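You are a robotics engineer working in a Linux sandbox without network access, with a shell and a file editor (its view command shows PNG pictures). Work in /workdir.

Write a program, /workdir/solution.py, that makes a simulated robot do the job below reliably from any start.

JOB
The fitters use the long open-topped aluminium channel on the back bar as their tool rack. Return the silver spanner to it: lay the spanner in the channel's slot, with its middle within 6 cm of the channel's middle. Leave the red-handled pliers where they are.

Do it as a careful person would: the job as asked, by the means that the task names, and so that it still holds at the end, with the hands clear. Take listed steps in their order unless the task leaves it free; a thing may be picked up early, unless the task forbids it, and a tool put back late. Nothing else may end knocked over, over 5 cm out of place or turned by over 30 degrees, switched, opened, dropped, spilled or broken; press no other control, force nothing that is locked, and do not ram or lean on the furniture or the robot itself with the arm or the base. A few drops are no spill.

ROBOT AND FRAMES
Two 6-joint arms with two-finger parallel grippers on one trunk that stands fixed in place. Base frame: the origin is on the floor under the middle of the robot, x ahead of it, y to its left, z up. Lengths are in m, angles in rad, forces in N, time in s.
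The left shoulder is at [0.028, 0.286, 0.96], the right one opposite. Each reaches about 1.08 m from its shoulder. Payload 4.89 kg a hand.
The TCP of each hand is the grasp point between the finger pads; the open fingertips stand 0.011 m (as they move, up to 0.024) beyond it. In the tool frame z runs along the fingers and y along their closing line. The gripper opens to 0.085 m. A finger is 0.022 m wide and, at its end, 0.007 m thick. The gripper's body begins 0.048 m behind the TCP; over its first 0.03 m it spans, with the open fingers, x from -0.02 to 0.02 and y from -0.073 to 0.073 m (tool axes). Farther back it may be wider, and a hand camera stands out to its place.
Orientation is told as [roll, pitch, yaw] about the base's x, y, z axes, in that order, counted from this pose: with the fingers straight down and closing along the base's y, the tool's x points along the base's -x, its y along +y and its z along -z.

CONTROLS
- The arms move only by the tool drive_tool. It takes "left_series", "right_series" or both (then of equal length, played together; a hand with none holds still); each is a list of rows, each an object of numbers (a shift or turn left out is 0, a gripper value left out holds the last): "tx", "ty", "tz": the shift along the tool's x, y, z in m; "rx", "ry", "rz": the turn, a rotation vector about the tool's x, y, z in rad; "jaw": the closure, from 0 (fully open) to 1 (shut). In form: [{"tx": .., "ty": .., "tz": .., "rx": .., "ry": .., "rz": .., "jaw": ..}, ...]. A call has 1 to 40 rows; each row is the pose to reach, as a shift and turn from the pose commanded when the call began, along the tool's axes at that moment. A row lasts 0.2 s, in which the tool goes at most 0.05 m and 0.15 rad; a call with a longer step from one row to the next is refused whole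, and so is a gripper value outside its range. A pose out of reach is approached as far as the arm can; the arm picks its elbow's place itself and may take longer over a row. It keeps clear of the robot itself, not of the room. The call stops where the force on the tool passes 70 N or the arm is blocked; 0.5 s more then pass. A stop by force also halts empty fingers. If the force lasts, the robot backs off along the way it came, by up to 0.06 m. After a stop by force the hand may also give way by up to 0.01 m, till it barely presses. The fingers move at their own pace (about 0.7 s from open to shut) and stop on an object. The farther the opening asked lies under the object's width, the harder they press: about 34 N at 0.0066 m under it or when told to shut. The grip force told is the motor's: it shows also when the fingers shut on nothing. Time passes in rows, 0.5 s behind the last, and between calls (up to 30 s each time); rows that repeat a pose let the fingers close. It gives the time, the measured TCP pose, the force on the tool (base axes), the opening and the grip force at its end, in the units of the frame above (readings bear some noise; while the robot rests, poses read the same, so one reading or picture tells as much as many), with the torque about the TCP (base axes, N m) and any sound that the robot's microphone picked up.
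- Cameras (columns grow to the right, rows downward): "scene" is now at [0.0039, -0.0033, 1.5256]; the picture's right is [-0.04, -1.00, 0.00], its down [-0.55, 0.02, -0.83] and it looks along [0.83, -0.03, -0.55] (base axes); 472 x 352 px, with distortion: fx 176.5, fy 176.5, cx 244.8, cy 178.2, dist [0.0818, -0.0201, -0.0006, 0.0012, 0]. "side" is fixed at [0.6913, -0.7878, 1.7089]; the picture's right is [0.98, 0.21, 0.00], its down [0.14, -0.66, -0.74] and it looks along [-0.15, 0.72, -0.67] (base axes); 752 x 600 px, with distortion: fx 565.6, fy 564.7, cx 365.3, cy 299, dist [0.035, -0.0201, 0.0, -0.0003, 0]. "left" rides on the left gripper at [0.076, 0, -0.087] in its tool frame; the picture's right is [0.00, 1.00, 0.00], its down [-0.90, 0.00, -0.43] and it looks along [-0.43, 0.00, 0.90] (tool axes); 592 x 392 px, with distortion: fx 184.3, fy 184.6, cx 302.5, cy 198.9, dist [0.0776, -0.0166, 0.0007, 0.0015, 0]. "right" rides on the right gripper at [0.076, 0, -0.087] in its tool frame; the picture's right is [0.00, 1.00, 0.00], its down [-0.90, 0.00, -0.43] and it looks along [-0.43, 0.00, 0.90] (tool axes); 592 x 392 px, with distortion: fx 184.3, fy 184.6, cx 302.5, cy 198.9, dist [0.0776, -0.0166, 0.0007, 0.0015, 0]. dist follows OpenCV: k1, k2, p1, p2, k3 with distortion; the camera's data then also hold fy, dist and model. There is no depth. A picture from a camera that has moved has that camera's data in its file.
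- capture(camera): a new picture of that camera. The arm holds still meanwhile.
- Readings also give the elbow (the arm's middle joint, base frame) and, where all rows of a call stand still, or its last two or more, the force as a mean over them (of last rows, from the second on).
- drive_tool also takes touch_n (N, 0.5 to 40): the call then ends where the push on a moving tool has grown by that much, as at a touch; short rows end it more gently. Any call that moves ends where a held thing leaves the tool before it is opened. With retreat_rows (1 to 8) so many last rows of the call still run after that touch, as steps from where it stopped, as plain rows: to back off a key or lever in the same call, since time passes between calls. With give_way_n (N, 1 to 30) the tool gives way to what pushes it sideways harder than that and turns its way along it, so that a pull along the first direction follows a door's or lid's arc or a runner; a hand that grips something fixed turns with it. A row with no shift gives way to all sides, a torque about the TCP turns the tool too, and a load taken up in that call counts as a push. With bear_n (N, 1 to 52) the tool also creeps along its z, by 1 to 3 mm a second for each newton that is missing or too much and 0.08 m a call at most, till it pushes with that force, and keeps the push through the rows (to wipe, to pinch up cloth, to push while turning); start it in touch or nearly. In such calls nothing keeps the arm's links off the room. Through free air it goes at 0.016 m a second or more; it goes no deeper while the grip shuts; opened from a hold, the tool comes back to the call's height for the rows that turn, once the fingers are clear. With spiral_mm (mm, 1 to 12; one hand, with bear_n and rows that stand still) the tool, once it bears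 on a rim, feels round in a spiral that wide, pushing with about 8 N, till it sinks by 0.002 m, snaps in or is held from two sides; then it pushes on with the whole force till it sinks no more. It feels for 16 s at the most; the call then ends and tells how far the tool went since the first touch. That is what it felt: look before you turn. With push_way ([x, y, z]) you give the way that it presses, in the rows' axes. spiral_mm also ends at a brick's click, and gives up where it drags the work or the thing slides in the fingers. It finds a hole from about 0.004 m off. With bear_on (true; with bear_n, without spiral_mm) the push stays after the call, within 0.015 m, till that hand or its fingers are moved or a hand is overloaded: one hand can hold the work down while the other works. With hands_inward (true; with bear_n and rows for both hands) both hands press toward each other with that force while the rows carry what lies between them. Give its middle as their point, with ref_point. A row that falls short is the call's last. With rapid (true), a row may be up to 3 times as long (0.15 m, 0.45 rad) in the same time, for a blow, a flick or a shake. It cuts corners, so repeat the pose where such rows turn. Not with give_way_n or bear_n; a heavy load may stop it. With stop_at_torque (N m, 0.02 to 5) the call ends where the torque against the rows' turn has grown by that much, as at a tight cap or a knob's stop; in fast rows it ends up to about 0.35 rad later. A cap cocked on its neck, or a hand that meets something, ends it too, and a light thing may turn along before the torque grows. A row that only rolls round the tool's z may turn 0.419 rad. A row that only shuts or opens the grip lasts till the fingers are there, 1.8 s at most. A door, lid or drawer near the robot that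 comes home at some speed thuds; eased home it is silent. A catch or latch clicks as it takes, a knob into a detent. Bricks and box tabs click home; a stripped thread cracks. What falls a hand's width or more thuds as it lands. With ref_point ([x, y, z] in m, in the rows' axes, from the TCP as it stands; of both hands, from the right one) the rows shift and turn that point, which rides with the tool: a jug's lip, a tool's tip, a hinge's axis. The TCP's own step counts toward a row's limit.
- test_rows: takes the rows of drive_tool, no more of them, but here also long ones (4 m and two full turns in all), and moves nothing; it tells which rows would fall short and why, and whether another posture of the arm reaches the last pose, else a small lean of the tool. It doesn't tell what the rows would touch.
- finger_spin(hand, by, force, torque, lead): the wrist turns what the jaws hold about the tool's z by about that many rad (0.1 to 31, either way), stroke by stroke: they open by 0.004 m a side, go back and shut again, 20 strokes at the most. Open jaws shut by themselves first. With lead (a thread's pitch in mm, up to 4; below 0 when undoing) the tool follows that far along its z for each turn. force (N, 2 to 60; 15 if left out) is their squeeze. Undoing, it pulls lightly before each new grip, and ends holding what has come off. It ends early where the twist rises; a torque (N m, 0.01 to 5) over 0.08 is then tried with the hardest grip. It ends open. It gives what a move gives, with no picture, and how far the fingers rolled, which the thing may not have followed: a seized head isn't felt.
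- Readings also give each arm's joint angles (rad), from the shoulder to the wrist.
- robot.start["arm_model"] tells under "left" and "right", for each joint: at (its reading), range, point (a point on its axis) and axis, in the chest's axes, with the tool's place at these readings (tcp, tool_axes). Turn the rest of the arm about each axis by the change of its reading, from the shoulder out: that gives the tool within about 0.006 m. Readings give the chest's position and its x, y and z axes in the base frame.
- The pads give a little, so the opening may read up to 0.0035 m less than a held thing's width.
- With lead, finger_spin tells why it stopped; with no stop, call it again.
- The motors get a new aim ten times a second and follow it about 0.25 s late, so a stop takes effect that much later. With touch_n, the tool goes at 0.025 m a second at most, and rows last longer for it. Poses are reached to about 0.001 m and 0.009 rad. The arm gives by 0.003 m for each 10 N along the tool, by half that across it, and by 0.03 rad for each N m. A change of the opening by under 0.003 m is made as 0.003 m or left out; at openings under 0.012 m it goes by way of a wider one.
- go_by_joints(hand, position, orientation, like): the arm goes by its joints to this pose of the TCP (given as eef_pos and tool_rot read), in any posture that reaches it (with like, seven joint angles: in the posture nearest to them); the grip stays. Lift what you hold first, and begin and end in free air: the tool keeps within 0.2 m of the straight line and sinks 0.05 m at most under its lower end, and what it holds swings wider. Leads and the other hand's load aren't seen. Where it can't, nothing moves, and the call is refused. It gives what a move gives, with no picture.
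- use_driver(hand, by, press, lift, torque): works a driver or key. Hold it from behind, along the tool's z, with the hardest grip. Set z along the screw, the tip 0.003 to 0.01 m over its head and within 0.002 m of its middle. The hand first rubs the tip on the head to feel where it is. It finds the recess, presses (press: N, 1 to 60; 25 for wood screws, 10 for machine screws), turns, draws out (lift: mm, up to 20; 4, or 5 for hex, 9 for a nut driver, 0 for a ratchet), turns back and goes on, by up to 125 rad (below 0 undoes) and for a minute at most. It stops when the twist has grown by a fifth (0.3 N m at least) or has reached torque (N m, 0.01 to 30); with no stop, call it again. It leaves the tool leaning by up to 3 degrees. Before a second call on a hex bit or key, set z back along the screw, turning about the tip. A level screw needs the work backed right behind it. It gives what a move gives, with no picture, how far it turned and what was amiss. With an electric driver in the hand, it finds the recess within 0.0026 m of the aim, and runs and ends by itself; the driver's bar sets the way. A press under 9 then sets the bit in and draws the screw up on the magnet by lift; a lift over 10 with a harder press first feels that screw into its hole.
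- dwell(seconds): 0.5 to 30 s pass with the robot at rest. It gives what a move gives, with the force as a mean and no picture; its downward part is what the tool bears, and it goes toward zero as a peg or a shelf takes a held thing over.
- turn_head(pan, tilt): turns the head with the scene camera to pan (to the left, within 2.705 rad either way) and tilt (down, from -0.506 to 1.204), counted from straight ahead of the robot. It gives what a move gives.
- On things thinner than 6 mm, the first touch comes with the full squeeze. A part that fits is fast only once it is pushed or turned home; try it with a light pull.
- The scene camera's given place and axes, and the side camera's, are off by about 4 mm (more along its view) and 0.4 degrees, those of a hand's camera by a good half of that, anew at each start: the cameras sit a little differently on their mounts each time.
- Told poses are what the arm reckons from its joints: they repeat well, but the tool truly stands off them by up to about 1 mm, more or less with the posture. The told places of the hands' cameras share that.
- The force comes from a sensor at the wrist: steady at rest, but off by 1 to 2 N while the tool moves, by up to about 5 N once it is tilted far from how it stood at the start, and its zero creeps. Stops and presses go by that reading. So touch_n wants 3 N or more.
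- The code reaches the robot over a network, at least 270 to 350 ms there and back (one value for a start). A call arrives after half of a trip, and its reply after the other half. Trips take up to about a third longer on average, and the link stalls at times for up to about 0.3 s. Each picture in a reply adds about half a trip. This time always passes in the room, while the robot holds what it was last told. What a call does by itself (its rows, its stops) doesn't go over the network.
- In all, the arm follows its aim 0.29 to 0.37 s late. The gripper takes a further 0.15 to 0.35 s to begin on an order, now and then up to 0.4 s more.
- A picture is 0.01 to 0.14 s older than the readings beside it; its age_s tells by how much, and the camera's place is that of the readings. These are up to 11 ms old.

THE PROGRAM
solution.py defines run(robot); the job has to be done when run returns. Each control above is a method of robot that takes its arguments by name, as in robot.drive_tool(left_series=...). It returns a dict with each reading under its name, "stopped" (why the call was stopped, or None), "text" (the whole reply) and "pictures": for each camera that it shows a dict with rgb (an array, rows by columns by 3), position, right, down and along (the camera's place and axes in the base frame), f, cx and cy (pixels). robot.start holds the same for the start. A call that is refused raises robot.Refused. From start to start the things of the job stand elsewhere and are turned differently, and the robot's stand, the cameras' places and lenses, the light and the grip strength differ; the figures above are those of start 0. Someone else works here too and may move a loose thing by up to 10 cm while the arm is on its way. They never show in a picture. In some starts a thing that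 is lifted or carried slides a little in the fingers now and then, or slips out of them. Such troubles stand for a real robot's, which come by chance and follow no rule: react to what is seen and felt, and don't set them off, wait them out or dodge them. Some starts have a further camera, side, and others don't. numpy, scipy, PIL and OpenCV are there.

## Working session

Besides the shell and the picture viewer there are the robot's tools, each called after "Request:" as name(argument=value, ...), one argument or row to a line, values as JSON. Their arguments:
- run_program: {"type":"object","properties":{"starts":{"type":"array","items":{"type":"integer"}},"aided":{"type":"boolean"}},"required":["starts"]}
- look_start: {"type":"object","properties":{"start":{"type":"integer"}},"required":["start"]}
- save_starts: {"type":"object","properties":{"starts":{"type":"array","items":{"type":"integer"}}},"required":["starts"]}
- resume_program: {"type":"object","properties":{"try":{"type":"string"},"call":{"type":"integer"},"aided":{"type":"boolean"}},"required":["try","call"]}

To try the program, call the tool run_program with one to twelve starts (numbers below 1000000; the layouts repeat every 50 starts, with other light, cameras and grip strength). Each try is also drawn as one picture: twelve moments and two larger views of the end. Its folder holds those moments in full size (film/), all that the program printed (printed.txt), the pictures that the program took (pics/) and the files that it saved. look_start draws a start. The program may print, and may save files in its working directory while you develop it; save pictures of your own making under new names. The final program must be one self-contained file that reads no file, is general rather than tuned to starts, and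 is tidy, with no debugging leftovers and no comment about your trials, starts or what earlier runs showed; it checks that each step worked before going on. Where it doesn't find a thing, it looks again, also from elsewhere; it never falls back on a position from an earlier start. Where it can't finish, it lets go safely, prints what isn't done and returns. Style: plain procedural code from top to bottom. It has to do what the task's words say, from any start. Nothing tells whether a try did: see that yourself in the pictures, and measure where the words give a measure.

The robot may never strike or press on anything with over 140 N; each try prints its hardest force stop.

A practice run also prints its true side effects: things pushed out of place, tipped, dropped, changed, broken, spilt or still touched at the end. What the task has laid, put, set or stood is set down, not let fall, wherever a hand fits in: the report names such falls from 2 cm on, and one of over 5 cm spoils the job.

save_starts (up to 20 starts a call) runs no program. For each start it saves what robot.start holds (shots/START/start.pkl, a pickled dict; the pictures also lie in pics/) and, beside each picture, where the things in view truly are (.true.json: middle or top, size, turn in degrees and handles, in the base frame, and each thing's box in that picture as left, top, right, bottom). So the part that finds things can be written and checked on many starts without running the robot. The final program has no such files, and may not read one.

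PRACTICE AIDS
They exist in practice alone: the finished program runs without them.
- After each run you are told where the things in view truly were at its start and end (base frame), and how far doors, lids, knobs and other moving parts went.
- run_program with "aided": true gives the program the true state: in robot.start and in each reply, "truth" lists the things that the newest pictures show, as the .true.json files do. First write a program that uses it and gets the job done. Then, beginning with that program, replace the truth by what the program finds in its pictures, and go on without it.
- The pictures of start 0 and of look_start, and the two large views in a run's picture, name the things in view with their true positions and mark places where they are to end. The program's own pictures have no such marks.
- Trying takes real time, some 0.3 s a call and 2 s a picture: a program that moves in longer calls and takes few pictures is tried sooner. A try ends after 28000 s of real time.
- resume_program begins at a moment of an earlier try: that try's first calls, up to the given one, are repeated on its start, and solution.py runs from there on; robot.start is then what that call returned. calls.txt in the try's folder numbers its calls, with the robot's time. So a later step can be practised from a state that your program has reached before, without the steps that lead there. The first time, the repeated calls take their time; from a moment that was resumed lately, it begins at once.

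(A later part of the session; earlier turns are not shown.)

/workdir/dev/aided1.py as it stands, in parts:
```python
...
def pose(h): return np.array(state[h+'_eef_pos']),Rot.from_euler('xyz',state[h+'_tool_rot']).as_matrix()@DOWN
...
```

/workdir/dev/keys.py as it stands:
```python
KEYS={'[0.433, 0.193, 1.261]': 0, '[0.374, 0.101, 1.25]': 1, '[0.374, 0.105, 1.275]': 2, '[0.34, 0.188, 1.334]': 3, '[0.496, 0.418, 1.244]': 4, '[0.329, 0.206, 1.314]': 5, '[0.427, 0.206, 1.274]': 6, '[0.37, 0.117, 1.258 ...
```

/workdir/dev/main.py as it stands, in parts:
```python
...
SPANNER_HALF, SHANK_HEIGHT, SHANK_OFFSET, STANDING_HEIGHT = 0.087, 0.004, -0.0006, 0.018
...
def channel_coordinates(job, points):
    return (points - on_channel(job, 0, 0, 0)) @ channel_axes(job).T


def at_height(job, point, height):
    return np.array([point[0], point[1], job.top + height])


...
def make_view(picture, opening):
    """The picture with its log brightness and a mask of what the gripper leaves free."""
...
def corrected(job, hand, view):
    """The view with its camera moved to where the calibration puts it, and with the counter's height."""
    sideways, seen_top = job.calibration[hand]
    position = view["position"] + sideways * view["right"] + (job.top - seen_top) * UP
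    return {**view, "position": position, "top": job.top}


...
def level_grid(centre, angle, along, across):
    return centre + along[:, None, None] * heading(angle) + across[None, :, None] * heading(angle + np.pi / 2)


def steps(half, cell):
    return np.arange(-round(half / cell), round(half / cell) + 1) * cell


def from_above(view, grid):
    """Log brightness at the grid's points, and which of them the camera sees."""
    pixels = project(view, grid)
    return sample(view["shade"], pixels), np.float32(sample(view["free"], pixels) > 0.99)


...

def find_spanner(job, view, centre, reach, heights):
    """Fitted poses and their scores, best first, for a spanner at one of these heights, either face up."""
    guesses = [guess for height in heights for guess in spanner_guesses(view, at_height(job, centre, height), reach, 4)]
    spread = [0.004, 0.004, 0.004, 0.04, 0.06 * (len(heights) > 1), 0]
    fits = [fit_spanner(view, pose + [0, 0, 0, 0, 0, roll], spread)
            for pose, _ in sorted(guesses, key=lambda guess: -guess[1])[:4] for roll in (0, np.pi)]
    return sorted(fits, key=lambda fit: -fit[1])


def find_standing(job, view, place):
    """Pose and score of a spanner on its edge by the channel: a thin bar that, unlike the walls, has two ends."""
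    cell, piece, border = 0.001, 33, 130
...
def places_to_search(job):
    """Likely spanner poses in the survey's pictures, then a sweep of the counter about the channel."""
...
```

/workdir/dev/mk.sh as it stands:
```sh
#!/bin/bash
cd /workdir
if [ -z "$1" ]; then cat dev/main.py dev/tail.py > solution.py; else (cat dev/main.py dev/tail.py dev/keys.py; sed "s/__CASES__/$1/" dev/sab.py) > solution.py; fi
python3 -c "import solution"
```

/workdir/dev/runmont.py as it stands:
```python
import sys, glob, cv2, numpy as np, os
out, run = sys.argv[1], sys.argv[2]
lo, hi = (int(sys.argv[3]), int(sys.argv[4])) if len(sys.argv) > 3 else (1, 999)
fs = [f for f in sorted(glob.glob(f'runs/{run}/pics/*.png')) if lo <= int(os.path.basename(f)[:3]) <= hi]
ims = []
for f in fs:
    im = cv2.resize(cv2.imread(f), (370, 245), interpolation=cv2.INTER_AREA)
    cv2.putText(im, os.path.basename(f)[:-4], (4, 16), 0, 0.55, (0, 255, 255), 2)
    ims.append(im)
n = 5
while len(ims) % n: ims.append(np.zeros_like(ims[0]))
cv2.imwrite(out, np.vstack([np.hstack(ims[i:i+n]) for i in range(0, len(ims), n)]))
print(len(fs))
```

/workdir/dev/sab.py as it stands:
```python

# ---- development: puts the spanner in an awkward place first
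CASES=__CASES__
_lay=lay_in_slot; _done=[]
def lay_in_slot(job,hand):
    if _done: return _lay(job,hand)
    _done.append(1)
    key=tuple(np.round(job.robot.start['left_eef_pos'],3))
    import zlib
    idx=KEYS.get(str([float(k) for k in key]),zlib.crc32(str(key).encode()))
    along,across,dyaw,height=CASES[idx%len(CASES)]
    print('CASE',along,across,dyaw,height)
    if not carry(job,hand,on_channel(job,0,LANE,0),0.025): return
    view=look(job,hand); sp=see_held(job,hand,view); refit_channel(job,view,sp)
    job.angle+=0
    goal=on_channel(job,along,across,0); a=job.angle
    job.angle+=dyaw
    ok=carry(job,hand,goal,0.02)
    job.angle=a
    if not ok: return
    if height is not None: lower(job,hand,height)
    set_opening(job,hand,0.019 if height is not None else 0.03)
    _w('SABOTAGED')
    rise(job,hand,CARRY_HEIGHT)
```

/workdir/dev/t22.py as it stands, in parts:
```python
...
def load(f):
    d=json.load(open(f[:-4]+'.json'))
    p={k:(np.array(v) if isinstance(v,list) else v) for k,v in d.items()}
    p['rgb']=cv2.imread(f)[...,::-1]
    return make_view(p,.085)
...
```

```bash
cd /workdir; python3 - <<'EOF'
p='dev/main.py'; s=open(p).read()
a='''def find_spanner(job, view, centre, reach, heights):
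'''
b='''def off_counter(job, view, pose, counter_shade):
    """Whether a pose away from the channel has a dark side, as whatever shows past the counter's edge has."""
    shade, seen = from_above(view, level_grid(pose[:3], pose[3], steps(0.06, 0.01), np.array([-0.02, 0.02])))
    darkness = (np.maximum(counter_shade - shade, 0) * seen).mean(0).max()
    return darkness > 0.3 and abs(channel_coordinates(job, pose[:3])[1]) > 0.06


def find_spanner(job, view, centre, reach, heights):
'''
assert s.count(a)==1; s=s.replace(a,b)
a='''[:4] for roll in (0, np.pi)]
    return sorted(fits, key=lambda fit: -fit[1])
'''
b='''[:4] for roll in (0, np.pi)]
    shade, seen = from_above(view, level_grid(at_height(job, centre, 0), 0, steps(reach, 0.01), steps(reach, 0.01)))
    counter_shade = np.percentile(shade * seen, 80)
    fits = [(pose, score - 0.1 * off_counter(job, view, pose, counter_shade)) for pose, score in fits]
    return sorted(fits, key=lambda fit: -fit[1])
'''
assert s.count(a)==1; s=s.replace(a,b)
open(p,'w').write(s)
print(max(map(len,s.splitlines())))
EOF
cat > dev/t25.py <<'EOF'
import sys,pickle; sys.path.insert(0,'/workdir/dev')
from main import *
np.set_printoptions(precision=3,suppress=True,linewidth=200)
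log=pickle.load(open('runs/022_start74/log.pkl','rb'))
e=log[4]; job=SimpleNamespace(top=e['top'],calibration=e['cal'],middle=np.array([0.8714,-0.2083,0]),angle=1.7207)
V=[corrected(job,e['hand'],make_view(e['pic'],.085)) for e in log[:10]]
job.views=V[:4]
print(np.array(places_to_search(job)[:3]))
for k,g in ((4,[.579,.055,0]),(5,[.591,.1,0]),(8,[.598,.092,0]),(9,[.688,.188,0])):
    print(k,find_spanner(job,V[k],np.array(g),0.15,[SHANK_HEIGHT,0.016,0.028])[0])
EOF
python3 dev/t25.py; dev/mk.sh ""
```

```text
120
[[ 0.689  0.188  1.031  3.466  0.     3.142]
 [ 0.852 -0.211  1.031  1.721  0.     0.   ]
 [ 0.825 -0.033  1.031  1.721  0.     0.   ]]
4 (array([ 0.591,  0.1  ,  1.031,  4.393, -0.045,  0.   ]), np.float64(0.16563632694645722))
5 (array([ 0.598,  0.092,  1.039,  4.509, -0.055,  0.   ]), np.float64(0.273954817050561))
8 (array([ 0.596,  0.077,  1.055,  4.512, -0.026,  0.   ]), np.float64(0.2615520890152252))
9 (array([ 0.686,  0.192,  1.032,  0.306, -0.006,  0.   ]), np.float64(0.6273296982796354))
```

Request:
run_program(
  starts=[124,174,224,132,182,207,84,90,91,126,143,128],
  aided=true,
)

```text
start 124: the program ran to its end; ended at 332 s after 144 calls; force stops 0; side effects: none; picture: runs/023_start124/film.png
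truly, at the start (base frame, m): spanner middle [0.687, 0.191, 1.034], turned 17.0 degrees; aluminium channel middle [0.875, -0.21, 1.042], turned 8.0 degrees; pliers middle [0.718, -0.399, 1.038], turned 90.0 degrees
truly, at the end (base frame, m): spanner middle [0.875, -0.207, 1.037], turned 99.0 degrees; aluminium channel middle [0.875, -0.21, 1.042], turned 8.0 degrees; pliers middle [0.718, -0.399, 1.038], turned 90.0 degrees
The spanner slipped out of the fingers; looking for it again.
The spanner slipped out of the fingers; looking for it again.
The spanner slipped out of the fingers; looking for it again.
The spanner slipped out of the fingers; looking for it again.
The spanner slipped out of the fingers; looking for it again.
The spanner slipped out of the fingers; looking for it again.
Done: the spanner lies in the slot, 0.2 cm from the channel's middle.
pics 52 picks 8 slips 6 cpu 64

start 174: the program ran to its end; ended at 141 s after 57 calls; force stops 0; side effects: none; picture: runs/023_start174/film.png
truly, at the start (base frame, m): spanner middle [0.687, 0.191, 1.034], turned 17.0 degrees; aluminium channel middle [0.875, -0.21, 1.042], turned 8.0 degrees; pliers middle [0.718, -0.399, 1.038], turned 90.0 degrees
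truly, at the end (base frame, m): spanner middle [0.877, -0.208, 1.037], turned 99.0 degrees; aluminium channel middle [0.875, -0.21, 1.042], turned 8.0 degrees; pliers middle [0.718, -0.399, 1.038], turned 90.0 degrees
Done: the spanner lies in the slot, 0.8 cm from the channel's middle.
pics 21 picks 2 slips 0 cpu 36

start 224: the program ran to its end; ended at 116 s after 51 calls; force stops 0; side effects: none; picture: runs/023_start224/film.png
truly, at the start (base frame, m): spanner middle [0.687, 0.191, 1.034], turned 17.0 degrees; aluminium channel middle [0.875, -0.21, 1.042], turned 8.0 degrees; pliers middle [0.718, -0.399, 1.038], turned 90.0 degrees
truly, at the end (base frame, m): spanner middle [0.875, -0.204, 1.037], turned 99.0 degrees; aluminium channel middle [0.875, -0.21, 1.042], turned 8.0 degrees; pliers middle [0.718, -0.399, 1.038], turned 90.0 degrees
The spanner slipped out of the fingers; looking for it again.
Done: the spanner lies in the slot, 0.3 cm from the channel's middle.
pics 18 picks 2 slips 1 cpu 27

start 132: the program ran to its end; ended at 98 s after 45 calls; force stops 0; side effects: none; picture: runs/023_start132/film.png
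truly, at the start (base frame, m): spanner middle [0.664, 0.159, 1.034], turned 36.0 degrees; aluminium channel middle [0.875, -0.21, 1.042], turned 8.0 degrees; pliers middle [0.718, -0.399, 1.038], turned 90.0 degrees
truly, at the end (base frame, m): spanner middle [0.875, -0.209, 1.037], turned 99.0 degrees; aluminium channel middle [0.875, -0.21, 1.042], turned 8.0 degrees; pliers middle [0.718, -0.399, 1.038], turned 90.0 degrees
Done: the spanner lies in the slot, 0.3 cm from the channel's middle.
pics 19 picks 2 slips 0 cpu 31

start 182: the program ran to its end; ended at 154 s after 74 calls; force stops 0; side effects: none; picture: runs/023_start182/film.png
truly, at the start (base frame, m): spanner middle [0.664, 0.159, 1.034], turned 36.0 degrees; aluminium channel middle [0.875, -0.21, 1.042], turned 8.0 degrees; pliers middle [0.718, -0.399, 1.038], turned 90.0 degrees; face mask middle [0.892, 0.313, 1.031], its own corners [[0.811, 0.252, 1.031], [0.983, 0.276, 1.031], [0.974, 0.37, 1.031], [0.802, 0.345, 1.032]], 100% lying open
truly, at the end (base frame, m): spanner middle [0.875, -0.206, 1.037], turned 98.0 degrees; aluminium channel middle [0.875, -0.21, 1.042], turned 8.0 degrees; pliers middle [0.718, -0.399, 1.038], turned 90.0 degrees
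The spanner slipped out of the fingers; looking for it again.
The spanner slipped out of the fingers; looking for it again.
Done: the spanner lies in the slot, 0.6 cm from the channel's middle.
pics 29 picks 4 slips 2 cpu 39

start 207: the program ran to its end; ended at 82 s after 38 calls; force stops 0; side effects: none; picture: runs/023_start207/film.png
truly, at the start (base frame, m): spanner middle [0.675, 0.162, 1.034], turned 82.0 degrees; aluminium channel middle [0.875, -0.21, 1.042], turned 8.0 degrees
truly, at the end (base frame, m): spanner middle [0.876, -0.208, 1.037], turned 99.0 degrees; aluminium channel middle [0.876, -0.21, 1.042], turned 8.0 degrees; pliers middle [0.718, -0.399, 1.038], turned 90.0 degrees
Done: the spanner lies in the slot, 0.3 cm from the channel's middle.
pics 16 picks 1 slips 0 cpu 25

start 84: the program ran to its end; ended at 80 s after 36 calls; force stops 0; side effects: none; picture: runs/023_start84/film.png
truly, at the start (base frame, m): spanner middle [0.614, 0.173, 1.034], turned -104.0 degrees; aluminium channel middle [0.825, -0.16, 1.042], turned 8.0 degrees
truly, at the end (base frame, m): spanner middle [0.826, -0.161, 1.037], turned -81.0 degrees; aluminium channel middle [0.825, -0.16, 1.042], turned 8.0 degrees; pliers middle [0.668, -0.349, 1.038], turned 90.0 degrees
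Done: the spanner lies in the slot, 0.2 cm from the channel's middle.
pics 15 picks 1 slips 0 cpu 25

start 90: the program ran to its end; ended at 80 s after 38 calls; force stops 0; side effects: none; picture: runs/023_start90/film.png
truly, at the start (base frame, m): spanner middle [0.629, 0.169, 1.034], turned 111.0 degrees; aluminium channel middle [0.825, -0.16, 1.042], turned 8.0 degrees; pliers middle [0.668, -0.349, 1.038], turned 90.0 degrees
truly, at the end (base frame, m): spanner middle [0.826, -0.163, 1.037], turned 98.0 degrees; aluminium channel middle [0.825, -0.16, 1.042], turned 8.0 degrees; pliers middle [0.668, -0.349, 1.038], turned 90.0 degrees
Done: the spanner lies in the slot, 0.5 cm from the channel's middle.
pics 16 picks 1 slips 0 cpu 26

start 91: the program ran to its end; ended at 112 s after 52 calls; force stops 0; side effects: none; picture: runs/023_start91/film.png
truly, at the start (base frame, m): spanner middle [0.596, 0.178, 1.034], turned -128.0 degrees; aluminium channel middle [0.825, -0.16, 1.042], turned 8.0 degrees; pliers middle [0.668, -0.349, 1.038], turned 90.0 degrees
truly, at the end (base frame, m): spanner middle [0.822, -0.162, 1.037], turned -81.0 degrees; aluminium channel middle [0.825, -0.16, 1.042], turned 8.0 degrees; pliers middle [0.668, -0.349, 1.038], turned 90.0 degrees
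The spanner slipped out of the fingers; looking for it again.
The spanner slipped out of the fingers; looking for it again.
The spanner slipped out of the fingers; looking for it again.
Done: the spanner lies in the slot, 0.2 cm from the channel's middle.
pics 20 picks 3 slips 2 cpu 32

start 126: the program ran to its end; ended at 181 s after 84 calls; force stops 0; side effects: none; picture: runs/023_start126/film.png
truly, at the start (base frame, m): spanner middle [0.47, 0.011, 1.034], turned 48.0 degrees; aluminium channel middle [0.675, -0.06, 1.042], turned 8.0 degrees; pliers middle [0.518, -0.249, 1.038], turned 90.0 degrees
truly, at the end (base frame, m): spanner middle [0.673, -0.05, 1.037], turned 99.0 degrees; aluminium channel middle [0.675, -0.06, 1.042], turned 8.0 degrees; pliers middle [0.518, -0.249, 1.038], turned 90.0 degrees; face mask middle [0.692, 0.463, 1.031], its own corners [[0.611, 0.402, 1.031], [0.783, 0.426, 1.031], [0.774, 0.52, 1.031], [0.602, 0.495, 1.032]], 100% lying open
The spanner slipped out of the fingers; looking for it again.
The spanner slipped out of the fingers; looking for it again.
The spanner slipped out of the fingers; looking for it again.
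Done: the spanner lies in the slot, 0.9 cm from the channel's middle.
pics 30 picks 4 slips 3 cpu 39

start 143: the program ran to its end; ended at 77 s after 36 calls; force stops 0; side effects: none; picture: runs/023_start143/film.png
truly, at the start (base frame, m): spanner middle [0.475, 0.062, 1.034], turned 93.0 degrees; aluminium channel middle [0.725, -0.06, 1.042], turned 8.0 degrees; pliers middle [0.568, -0.249, 1.038], turned 90.0 degrees
truly, at the end (base frame, m): spanner middle [0.725, -0.061, 1.037], turned 98.0 degrees; aluminium channel middle [0.725, -0.06, 1.042], turned 8.0 degrees; pliers middle [0.568, -0.249, 1.038], turned 90.0 degrees
Done: the spanner lies in the slot, 0.2 cm from the channel's middle.
pics 15 picks 1 slips 0 cpu 25

start 128: the program ran to its end; ended at 89 s after 42 calls; force stops 0; side effects: none; picture: runs/023_start128/film.png
truly, at the start (base frame, m): spanner middle [0.594, -0.059, 1.034], turned 77.0 degrees; aluminium channel middle [0.725, -0.16, 1.042], turned 8.0 degrees; pliers middle [0.568, -0.349, 1.038], turned 90.0 degrees
truly, at the end (base frame, m): spanner middle [0.724, -0.158, 1.037], turned 96.0 degrees; aluminium channel middle [0.726, -0.16, 1.042], turned 8.0 degrees; pliers middle [0.568, -0.349, 1.038], turned 90.0 degrees; face mask middle [0.742, 0.363, 1.031], its own corners [[0.661, 0.302, 1.031], [0.833, 0.326, 1.031], [0.824, 0.42, 1.031], [0.652, 0.395, 1.032]], 100% lying open
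Done: the spanner lies in the slot, 0.2 cm from the channel's middle.
pics 18 picks 2 slips 0 cpu 30
```

```bash
cd /workdir; python3 dev/sum.py 023; echo; grep -E '^(PIC|move|set_op|pick_up|lay_in|slot_m)' runs/023_start91/trace.txt | cut -c1-200 | tail -32; echo; grep -B2 -A2 'held thing left' runs/023_start124/trace.txt | cut -c1-210
```

```text
023_start84 S pick m m release S
023_start90 S pick m m m release S
023_start91 S pick SLIP nopick pick SLIP S
023_start124 S lost lost nopick pick SLIP SLIP nopick SLIP nopick S pick SLIP SLIP nopick pick SLIP pick m m m m release S S
023_start126 S SLIP nopick pick SLIP SLIP nopick pick m m m release S S
023_start128 S nopick pick m m release S
023_start132 S nopick pick m m m release S
023_start143 S pick m m release S
023_start174 S lost lost pick let_go pick m m release S
023_start182 S nopick pick SLIP SLIP nopick pick m m release S S
023_start207 S pick m m m release S
023_start224 S pick SLIP let_go pick m m release S

move(right, [0.6169 0.1345 1.0662], 7.1665) -> True | t 60.5 tip [0.6168 0.1351 1.0665] open 0.0288 F [0.2, -0.1, 0.4] 
PIC 9 right TRUE [0.616, 0.134, 1.034] -129.0 tilt 1
move(right, [0.6166 0.1347 1.0588], 7.1660, [0. 0. 0.]) -> True | t 62.5 tip [0.6172 0.1348 1.0586] open 0.0288 F [0.2, 0.0, -0.3] 
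move(right, [0.6172 0.1348 1.0155]) -> False | t 65.9 tip [0.6172 0.1345 1.0294] open 0.0288 F [0.1, -0.2, 1.1] stopped in row 13 (right hand): the force on the tool changed by as much as
PIC 10 right TRUE [0.616, 0.134, 1.034] -129.0 tilt 1
set_opening(right, 0) -> None | t 68.6 tip [0.6167 0.1347 1.0299] open 0.0137 F [-0.6, 0.7, 2.0] 
move(right, [0.6172 0.1345 1.0654]) -> True | t 70.5 tip [0.6172 0.1346 1.0649] open 0.0097 F [-0.1, 0.1, -0.4] 
pick_up(right, [0.6174 0.1341 1.0342 4.0249 0.0052 0.    ], 0.0000, 0.0290) -> False 
move(right, [0.6174 0.1341 1.1164], 7.1665) -> True | t 71.9 tip [0.6177 0.1342 1.1167] open 0.0817 F [0.1, 0.3, -0.8] 
PIC 11 right TRUE [0.614, 0.134, 1.034] -119.0 tilt 1
move(right, [0.6148 0.1342 1.0688], 7.3320) -> True | t 76.6 tip [0.6149 0.1345 1.0685] open 0.0288 F [0.2, -0.3, 0.2] 
PIC 12 right TRUE [0.614, 0.134, 1.034] -119.0 tilt 1
move(right, [0.6142 0.135  1.0584], 7.3308, [0. 0. 0.]) -> True | t 78.7 tip [0.6139 0.1349 1.0586] open 0.0288 F [-0.1, -0.1, 0.1] 
move(right, [0.6139 0.1349 1.0154]) -> False | t 82.2 tip [0.614  0.1348 1.0292] open 0.0288 F [0.6, -0.1, 1.4] stopped in row 13 (right hand): the force on the tool changed by as much as
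PIC 13 right TRUE [0.614, 0.134, 1.034] -119.0 tilt 1
set_opening(right, 0) -> None | t 85.2 tip [0.6139 0.1346 1.03  ] open 0.0137 F [0.1, 0.3, 2.1] 
move(right, [0.614  0.1348 1.0652]) -> True | t 87.0 tip [0.6137 0.1348 1.0641] open 0.0137 F [-0.1, -0.3, -0.6] 
pick_up(right, [ 0.6153  0.1339  1.0368  4.1904 -0.0346  0.    ], 0.0000, 0.0290) -> True 
move(right, [ 0.7229 -0.1761  1.0652], 8.0001, [0. 0. 0.]) -> True | t 90.9 tip [ 0.7231 -0.1763  1.0652] open 0.0137 F [-0.4, 0.0, -0.6] 
PIC 14 right TRUE [0.725, -0.176, 1.069] -81.0 tilt 1
move(right, [ 0.8233 -0.1615  1.0652], 7.9928, [-0. -0. -0.]) -> False | t 94.3 tip [ 0.8224 -0.1612  1.0652] open 0.0 F [-0.2, 0.0, 0.0] stopped in row 6 (right hand): the held thing left the tool; t
lay_in_slot(right) -> None 
move(right, [ 0.8241 -0.1605  1.1162], 1.7175) -> True | t 96.3 tip [ 0.8239 -0.1603  1.1162] open 0.085 F [-0.3, 0.0, -0.3] 
PIC 15 right TRUE [0.822, -0.162, 1.037] -81.0 tilt 1
move(right, [ 0.52 -0.3   1.25], 0.0000, [ 0.   -0.17  0.  ], 0.0850) -> True | t 103.5 tip [ 0.5202 -0.3013  1.2505] open 0.085 F [0.3, -0.2, -0.4] 
move(left, [0.52 0.3  1.25], 0.0000, [ 0.   -0.17  0.  ], 0.0850) -> True | t 106.1 tip [0.5201 0.3    1.2502] open 0.0853 F [-0.5, 0.1, -0.1] 
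PIC 16 right TRUE [0.822, -0.162, 1.037] -81.0 tilt 1
PIC 17 left TRUE [0.822, -0.162, 1.037] -81.0 tilt 1
move(right, [ 0.52 -0.16  1.25], 0.0000, [ 0.   -0.17  0.  ], 0.0850) -> True | t 109.0 tip [ 0.5207 -0.1598  1.2502] open 0.085 F [0.2, -0.5, -0.1] 
move(left, [0.52 0.16 1.25], 0.0000, [ 0.   -0.17  0.  ], 0.0850) -> True | t 110.9 tip [0.5193 0.1597 1.2503] open 0.0853 F [-0.9, -0.1, -0.5] 
PIC 18 right TRUE [0.822, -0.162, 1.037] -81.0 tilt 1
PIC 19 left TRUE [0.822, -0.162, 1.037] -81.0 tilt 1

pick_up(left, [ 0.7692  0.1777  1.037   0.2728 -0.0348  0.    ], 0.0000, 0.0290) -> True 
bare_spot() -> [ 0.7021 -0.083   1.0302] 
move(left, [ 0.7025 -0.083   1.0662], 4.8661, [ 0.003   0.0004 -0.    ]) -> False | t 84.7 tip [0.7419 0.0707 1.0663] open 0.0 F [0.1, -1.0, 0.2] stopped in row 6 (left hand): the held thing left the tool; the 
move(left, [0.7419 0.0707 1.1172]) -> True | t 86.7 tip [0.7422 0.0708 1.117 ] open 0.0 F [-0.1, -0.2, 0.4] 
move(left, [0.4    0.58   1.2502], 0.0000) -> True | t 91.8 tip [0.3998 0.5801 1.2488] open 0.0852 F [0.0, -0.3, 0.3] 
--
PIC 16 left TRUE [0.752, 0.14, 1.034] 45.0 tilt 1
set_opening(left, 0) -> None | t 122.5 tip [0.7517 0.1397 1.0308] open 0.0137 F [0.9, -0.6, 2.3] 
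move(left, [0.7517 0.1399 1.0661]) -> False | t 124.2 tip [0.7516 0.1407 1.0648] open 0.0 F [-0.3, 0.0, -0.3] stopped in row 4 (left hand): the held thing left the tool; the commanded p
pick_up(left, [ 0.7507  0.141   1.0349  0.7839 -0.0016  0.    ], 0.0000, 0.0290) -> False 
move(left, [0.7507 0.141  1.1171], 3.9255) -> True | t 126.2 tip [0.7505 0.141  1.1173] open 0.0852 F [0.3, -0.6, 0.0] 
--
PIC 19 left TRUE [0.751, 0.141, 1.034] 48.0 tilt 1
set_opening(left, 0) -> None | t 139.4 tip [0.751  0.1407 1.0312] open 0.0137 F [-0.5, -0.5, 2.9] 
move(left, [0.7515 0.1406 1.066 ]) -> False | t 141.0 tip [0.7514 0.1408 1.065 ] open 0.0 F [0.4, -0.9, -0.2] stopped in row 4 (left hand): the held thing left the tool; the commanded p
pick_up(left, [0.7502 0.1415 1.0341 0.8353 0.0098 0.    ], 0.0000, 0.0290) -> False 
move(left, [0.7514 0.1408 1.117 ]) -> True | t 143.0 tip [0.7513 0.1408 1.1166] open 0.0 F [0.5, -0.6, 0.0] 
--
pick_up(left, [ 0.7516  0.1408  1.0347  0.9022 -0.0068  0.    ], 0.0000, 0.0290) -> True 
bare_spot() -> [ 0.7025 -0.084   1.03  ] 
move(left, [ 0.7034 -0.0838  1.066 ], 4.8566, [-0.002  -0.0003  0.    ]) -> False | t 184.6 tip [0.7365 0.0669 1.0647] open 0.0 F [0.2, -0.8, 0.2] stopped in row 4 (left hand): the held thing left the tool; the
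move(left, [0.7365 0.0669 1.117 ]) -> True | t 186.7 tip [0.7361 0.0665 1.1167] open 0.0 F [0.3, 0.2, -0.5] 
move(left, [0.4  0.58 1.25], 0.0000) -> True | t 191.0 tip [0.3982 0.5786 1.2522] open 0.0852 F [0.0, -0.4, 0.1] 
--
PIC 30 left TRUE [0.747, 0.119, 1.034] 57.0 tilt 1
set_opening(left, 0) -> None | t 221.5 tip [0.7468 0.1193 1.0308] open 0.0137 F [0.2, -0.2, 2.5] 
move(left, [0.7469 0.1193 1.0661]) -> False | t 223.3 tip [0.7462 0.1192 1.0654] open 0.0 F [0.5, -0.2, -0.2] stopped in row 4 (left hand): the held thing left the tool; the commanded p
pick_up(left, [0.7459 0.1201 1.034  0.9913 0.0065 0.    ], 0.0000, 0.0290) -> False 
move(left, [0.7459 0.1201 1.1171], 4.1329) -> True | t 225.3 tip [0.7461 0.1201 1.1173] open 0.0852 F [0.0, -0.4, -0.3] 
--
pick_up(left, [0.7464 0.1204 1.0341 1.1199 0.0084 0.    ], 0.0000, 0.0290) -> True 
bare_spot() -> [ 0.7025 -0.084   1.0301] 
move(left, [ 0.7034 -0.0842  1.0661], 4.8633, [ 0.002   0.0003 -0.    ]) -> False | t 242.9 tip [ 0.707  -0.0619  1.0674] open 0.0 F [0.4, -0.1, 0.5] stopped in row 9 (left hand): the held thing left the tool; 
move(left, [ 0.707  -0.0619  1.1171]) -> True | t 244.9 tip [ 0.7067 -0.062   1.1172] open 0.0 F [0.4, 0.0, -0.1] 
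move(left, [0.4    0.58   1.2501], 0.0000) -> True | t 249.8 tip [0.3992 0.5795 1.2503] open 0.0852 F [0.8, -0.2, -0.4] 
```

```bash
cd /workdir; for s in 124 174; do echo == $s; grep -E '^(PIC|find_sp|inspect|move)' runs/023_start$s/trace.txt | cut -c1-235 | sed -n 9,32p; done; python3 dev/runmont.py view/m174.png 023_start174 1 32
```

```text
== 124
find_spanner([0.6265 0.2994 1.3453], 0.3000, (0.0040)) -> (([0.6728 0.1901 1.0399 3.3995 0.     0.    ], 0.2431), ([0.6767 0.1913 1.0417 3.3794 0.     3.1416], 0.2060), ([0.5571 0.3438 1.0415 1.357  0.     0.    ], 0.1754) ..) 
find_spanner([0.6268 0.1599 1.3455], 0.3000, (0.0040)) -> (([0.8333 0.0841 1.0335 4.6232 0.     0.    ], 0.3377), ([0.8341 0.0838 1.0374 4.6107 0.     3.1416], 0.2951), ([0.5708 0.2379 1.044  5.1365 0.     3.1416], 0.1986) ..) 
find_spanner([ 0.626  -0.3015  1.3461], 0.3000, (0.0040)) -> (([ 0.5554 -0.1975  1.0335  1.4233  0.      0.    ], 0.1787), ([ 0.5487 -0.2083  1.0414  1.5103  0.      3.1416], 0.1557), ([ 0.5161 -0.1779  1.0335  4.0385  0.      0.    ],
find_spanner([ 0.6262 -0.1612  1.3458], 0.3000, (0.0040)) -> (([0.59   0.0696 1.0335 4.5401 0.     0.    ], 0.2126), ([0.5919 0.0709 1.0352 4.5201 0.     3.1416], 0.1612), ([0.5786 0.1024 1.0335 4.1709 0.     0.    ], 0.1354) ..) 
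move(left, [0.4    0.58   1.2495], 0.0000) -> True | t 29.4 tip [0.3977 0.5795 1.2492] open 0.0852 F [-0.6, 0.0, 0.0] 
move(right, [ 0.8525 -0.2125  1.1165], 4.8581) -> True | t 33.2 tip [ 0.8529 -0.2132  1.1149] open 0.0852 F [0.4, 0.2, -0.1] 
PIC 4 right TRUE [0.687, 0.191, 1.034] 17.0 tilt 1
find_spanner([ 0.8525 -0.2125  1.0335  1.7166  0.      0.    ], 0.1500, (0.0040, 0.0160, 0.0280)) -> (([ 0.9049 -0.2898  1.0335  1.8326  0.1646  3.1416], 0.1570), ([ 0.9046 -0.2893  1.034   1.8338  0.1572  3.1416], 0.1564), ([ 0.8946 -
inspect([ 0.8525 -0.2125  1.0335  1.7166  0.      0.    ]) -> None 
move(right, [ 0.8264 -0.0344  1.1165], 4.8581) -> True | t 37.8 tip [ 0.826  -0.0345  1.1175] open 0.0852 F [0.2, -0.1, 0.3] 
PIC 5 right TRUE [0.687, 0.191, 1.034] 17.0 tilt 1
find_spanner([ 0.8264 -0.0344  1.0335  1.7166  0.      0.    ], 0.1500, (0.0040, 0.0160, 0.0280)) -> (([0.8517 0.0265 1.0579 1.5566 0.0563 3.1416], 0.1578), ([ 0.8605  0.0164  1.037   4.6517 -0.1113  0.    ], 0.1563), ([0.8589 0.0213 1
inspect([ 0.8264 -0.0344  1.0335  1.7166  0.      0.    ]) -> None 
move(right, [ 0.4    -0.58    1.2495], 0.0000) -> True | t 45.3 tip [ 0.4008 -0.5812  1.246 ] open 0.0852 F [0.2, 0.1, 0.0] 
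move(left, [0.8002 0.1437 1.1165], 4.8581) -> True | t 49.8 tip [0.8008 0.1439 1.1162] open 0.0852 F [0.2, 0.0, 0.0] 
PIC 6 left TRUE [0.687, 0.191, 1.034] 17.0 tilt 1
find_spanner([0.8002 0.1437 1.0335 1.7166 0.     0.    ], 0.1500, (0.0040, 0.0160, 0.0280)) -> (([0.6858 0.1915 1.0348 0.3005 0.0048 0.    ], 0.6677), ([ 0.6874  0.1919  1.0408  0.2993 -0.0509  0.    ], 0.6569), ([0.6832 0.1882 1.0336 
move(left, [0.6858 0.1915 1.1165], 3.4421) -> True | t 56.2 tip [0.6869 0.1921 1.1176] open 0.0852 F [-0.2, 0.0, 0.2] 
PIC 7 left TRUE [0.687, 0.191, 1.034] 17.0 tilt 1
find_spanner([0.6858 0.1915 1.0348 0.3005 0.0048 0.    ], 0.1500, (0.0040, 0.0160, 0.0280)) -> (([0.687  0.1922 1.0338 0.3049 0.0085 0.    ], 0.6150), ([ 0.6851  0.1916  1.0379  0.3039 -0.0771  0.    ], 0.5833), ([0.6859 0.1905 1.0337 
inspect([0.8002 0.1437 1.0335 1.7166 0.     0.    ]) -> [0.687  0.1922 1.0338 0.3049 0.0085 0.    ] 
move(left, [0.6872 0.1917 1.0658], 3.4465) -> True | t 60.3 tip [0.6863 0.192  1.0656] open 0.0295 F [0.5, -0.1, 0.2] 
PIC 8 left TRUE [0.769, 0.177, 1.034] 16.0 tilt 1
move(left, [0.687  0.1922 1.1165], 3.4465) -> True | t 63.1 tip [0.6875 0.1921 1.1164] open 0.0852 F [0.0, -0.2, 0.1] 
== 174
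find_spanner([0.6271 0.3006 1.3426], 0.3000, (0.0040)) -> (([0.5735 0.1054 1.0342 4.2156 0.     0.    ], 0.1858), ([0.5778 0.241  1.034  5.1474 0.     3.1416], 0.1761), ([0.577  0.2414 1.0341 5.1591 0.     0.    ], 0.1729) ..) 
find_spanner([0.6272 0.1597 1.3407], 0.3000, (0.0040)) -> (([0.8326 0.0864 1.034  4.6166 0.     0.    ], 0.3137), ([0.8357 0.0872 1.034  4.5737 0.     3.1416], 0.2888), ([0.5729 0.0969 1.0406 1.1147 0.     0.    ], 0.1941) ..) 
find_spanner([ 0.6258 -0.3018  1.3485], 0.3000, (0.0040)) -> (([ 0.5583 -0.1147  1.034   1.3347  0.      0.    ], 0.1773), ([ 0.5407 -0.0986  1.0417  1.5803  0.      0.    ], 0.1443), ([ 0.5575 -0.1188  1.0388  1.3768  0.      3.1416],
find_spanner([ 0.6268 -0.1613  1.3493], 0.3000, (0.0040)) -> (([0.5787 0.105  1.034  4.2182 0.     0.    ], 0.1568), ([ 0.5312 -0.0609  1.034   4.0979  0.      0.    ], 0.1436), ([ 0.5457 -0.038   1.034   4.315   0.      0.    ], 0.121
move(left, [0.4  0.58 1.25], 0.0000) -> True | t 29.2 tip [0.4013 0.5801 1.2496] open 0.0853 F [0.0, 0.0, 0.3] 
move(right, [ 0.8495 -0.2129  1.117 ], 4.8580) -> True | t 33.0 tip [ 0.8489 -0.2125  1.1153] open 0.0853 F [-0.1, -0.4, -0.6] 
PIC 4 right TRUE [0.687, 0.191, 1.034] 17.0 tilt 1
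find_spanner([ 0.8495 -0.2129  1.034   1.7164  0.      0.    ], 0.1500, (0.0040, 0.0160, 0.0280)) -> (([ 0.8889 -0.1772  1.0474  1.4757  0.1906  3.1416], 0.1412), ([ 0.89   -0.1768  1.0448  1.4674  0.2211  3.1416], 0.1409), ([ 0.8882 -
inspect([ 0.8495 -0.2129  1.034   1.7164  0.      0.    ]) -> None 
move(right, [ 0.8234 -0.0348  1.117 ], 4.8580) -> True | t 38.6 tip [ 0.8239 -0.0362  1.1173] open 0.0853 F [0.0, -0.1, 0.0] 
PIC 5 right TRUE [0.687, 0.191, 1.034] 17.0 tilt 1
find_spanner([ 0.8234 -0.0348  1.034   1.7164  0.      0.    ], 0.1500, (0.0040, 0.0160, 0.0280)) -> (([0.8526 0.027  1.0582 1.5532 0.0665 3.1416], 0.1603), ([ 0.8567  0.0507  1.0443  4.8579 -0.0214  0.    ], 0.1557), ([0.8594 0.0266 1
inspect([ 0.8234 -0.0348  1.034   1.7164  0.      0.    ]) -> None 
move(right, [ 0.4  -0.58  1.25], 0.0000) -> True | t 46.2 tip [ 0.3999 -0.5797  1.2497] open 0.0853 F [-0.7, 1.0, -0.2] 
move(left, [0.7973 0.1433 1.117 ], 4.8580) -> True | t 51.3 tip [0.7989 0.1448 1.1161] open 0.0853 F [-0.4, 0.3, 0.1] 
PIC 6 left TRUE [0.687, 0.191, 1.034] 17.0 tilt 1
find_spanner([0.7973 0.1433 1.034  1.7164 0.     0.    ], 0.1500, (0.0040, 0.0160, 0.0280)) -> (([ 0.6892  0.1908  1.034   0.2966 -0.0365  0.    ], 0.6168), ([ 0.6911  0.1911  1.04    0.2969 -0.0801  0.    ], 0.5910), ([0.6902 0.1899 1
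move(left, [0.6892 0.1908 1.117 ], 3.4382) -> True | t 58.3 tip [0.6891 0.191  1.1166] open 0.0853 F [0.2, 0.4, 0.2] 
PIC 7 left TRUE [0.687, 0.191, 1.034] 17.0 tilt 1
find_spanner([ 0.6892  0.1908  1.034   0.2966 -0.0365  0.    ], 0.1500, (0.0040, 0.0160, 0.0280)) -> (([ 0.6864  0.1911  1.0341  0.3008 -0.0431  0.    ], 0.6004), ([ 0.6865  0.191   1.0346  0.3003 -0.0501  0.    ], 0.5997), ([0.6855 0.
inspect([0.7973 0.1433 1.034  1.7164 0.     0.    ]) -> [ 0.6864  0.1911  1.0341  0.3008 -0.0431  0.    ] 
move(left, [0.6866 0.1905 1.0661], 3.4424) -> True | t 63.2 tip [0.6861 0.1902 1.0654] open 0.0289 F [-0.5, 0.7, 0.6] 
PIC 8 left TRUE [0.687, 0.191, 1.034] 17.0 tilt 1
move(left, [0.6864 0.1905 1.059 ], 3.4383, [0. 0. 0.]) -> True | t 65.1 tip [0.6874 0.1912 1.0592] open 0.0289 F [-0.2, 0.1, 0.2] 
10
```

View /workdir/view/m174.png

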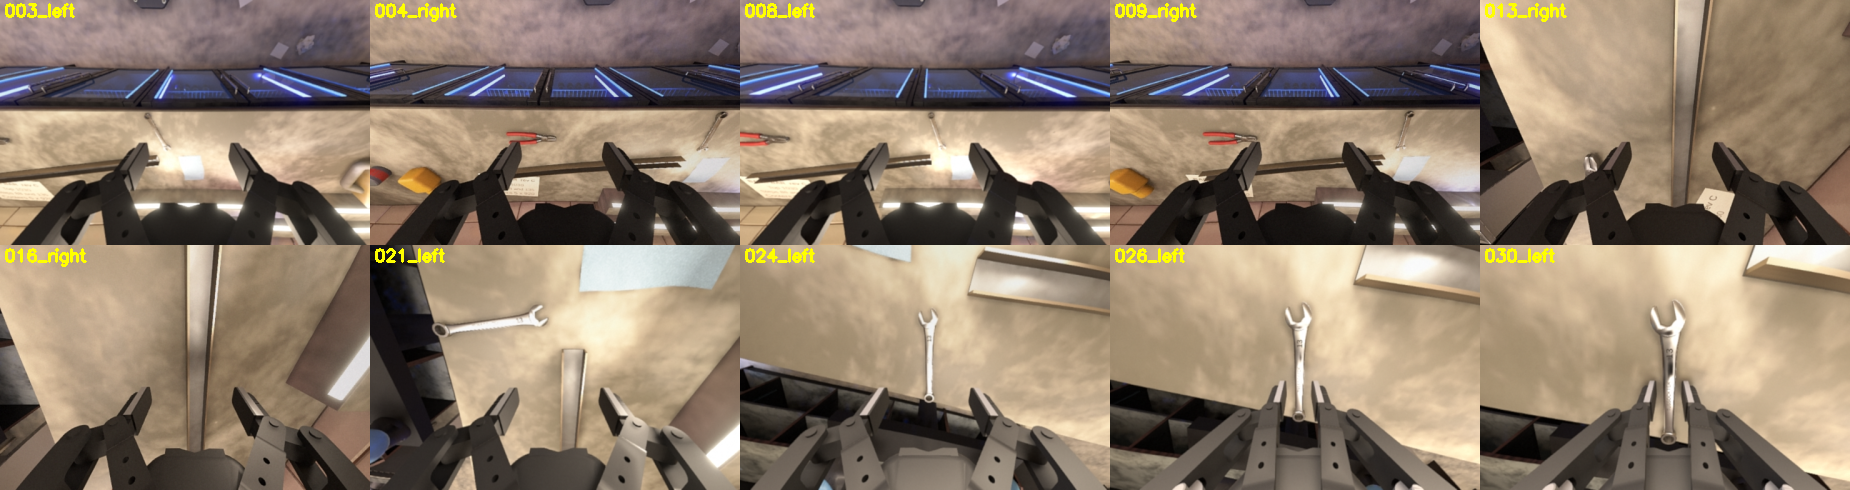

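```bash
cd /workdir; cp dev/main.py solution.py; diff dev/main_v3.py solution.py; python3 -c "import solution"; grep -n -i -E 'truth|open\(|pickle|start [0-9]|TODO' solution.py; ls runs | sed 's/.*start//' | sort -n | uniq | tr '\n' ' '
```

```text
219c219
<     """The view with its camera moved to where the calibration puts it."""
---
>     """The view with its camera moved to where the calibration puts it, and with the counter's height."""
221c221,222
<     return {**view, "position": view["position"] + sideways * view["right"] + (job.top - seen_top) * UP}
---
>     position = view["position"] + sideways * view["right"] + (job.top - seen_top) * UP
>     return {**view, "position": position, "top": job.top}
455a457
>             poses[:, 2] = np.maximum(poses[:, 2], view["top"] + SHANK_HEIGHT)
490a493,499
> def off_counter(job, view, pose, counter_shade):
>     """Whether a pose away from the channel has a dark side, as whatever shows past the counter's edge has."""
>     shade, seen = from_above(view, level_grid(pose[:3], pose[3], steps(0.06, 0.01), np.array([-0.02, 0.02])))
>     darkness = (np.maximum(counter_shade - shade, 0) * seen).mean(0).max()
>     return darkness > 0.3 and abs(channel_coordinates(job, pose[:3])[1]) > 0.06
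> 
> 
496a506,508
>     shade, seen = from_above(view, level_grid(at_height(job, centre, 0), 0, steps(reach, 0.01), steps(reach, 0.01)))
>     counter_shade = np.percentile(shade * seen, 80)
>     fits = [(pose, score - 0.1 * off_counter(job, view, pose, counter_shade)) for pose, score in fits]
0 1 2 3 4 5 6 7 8 9 10 11 12 13 14 15 16 17 18 19 20 21 22 23 24 25 26 27 28 29 30 31 32 33 34 35 36 37 38 39 40 41 42 43 50 51 52 53 54 55 56 57 58 59 60 61 62 63 64 65 66 67 68 69 73 74 75 82 83 84 86 87 89 90 91 92 100 101 102 103 104 105 106 107 108 109 110 111 112 113 114 124 126 128 132 133 143 153 157 172 174 180 182 207 224 
```

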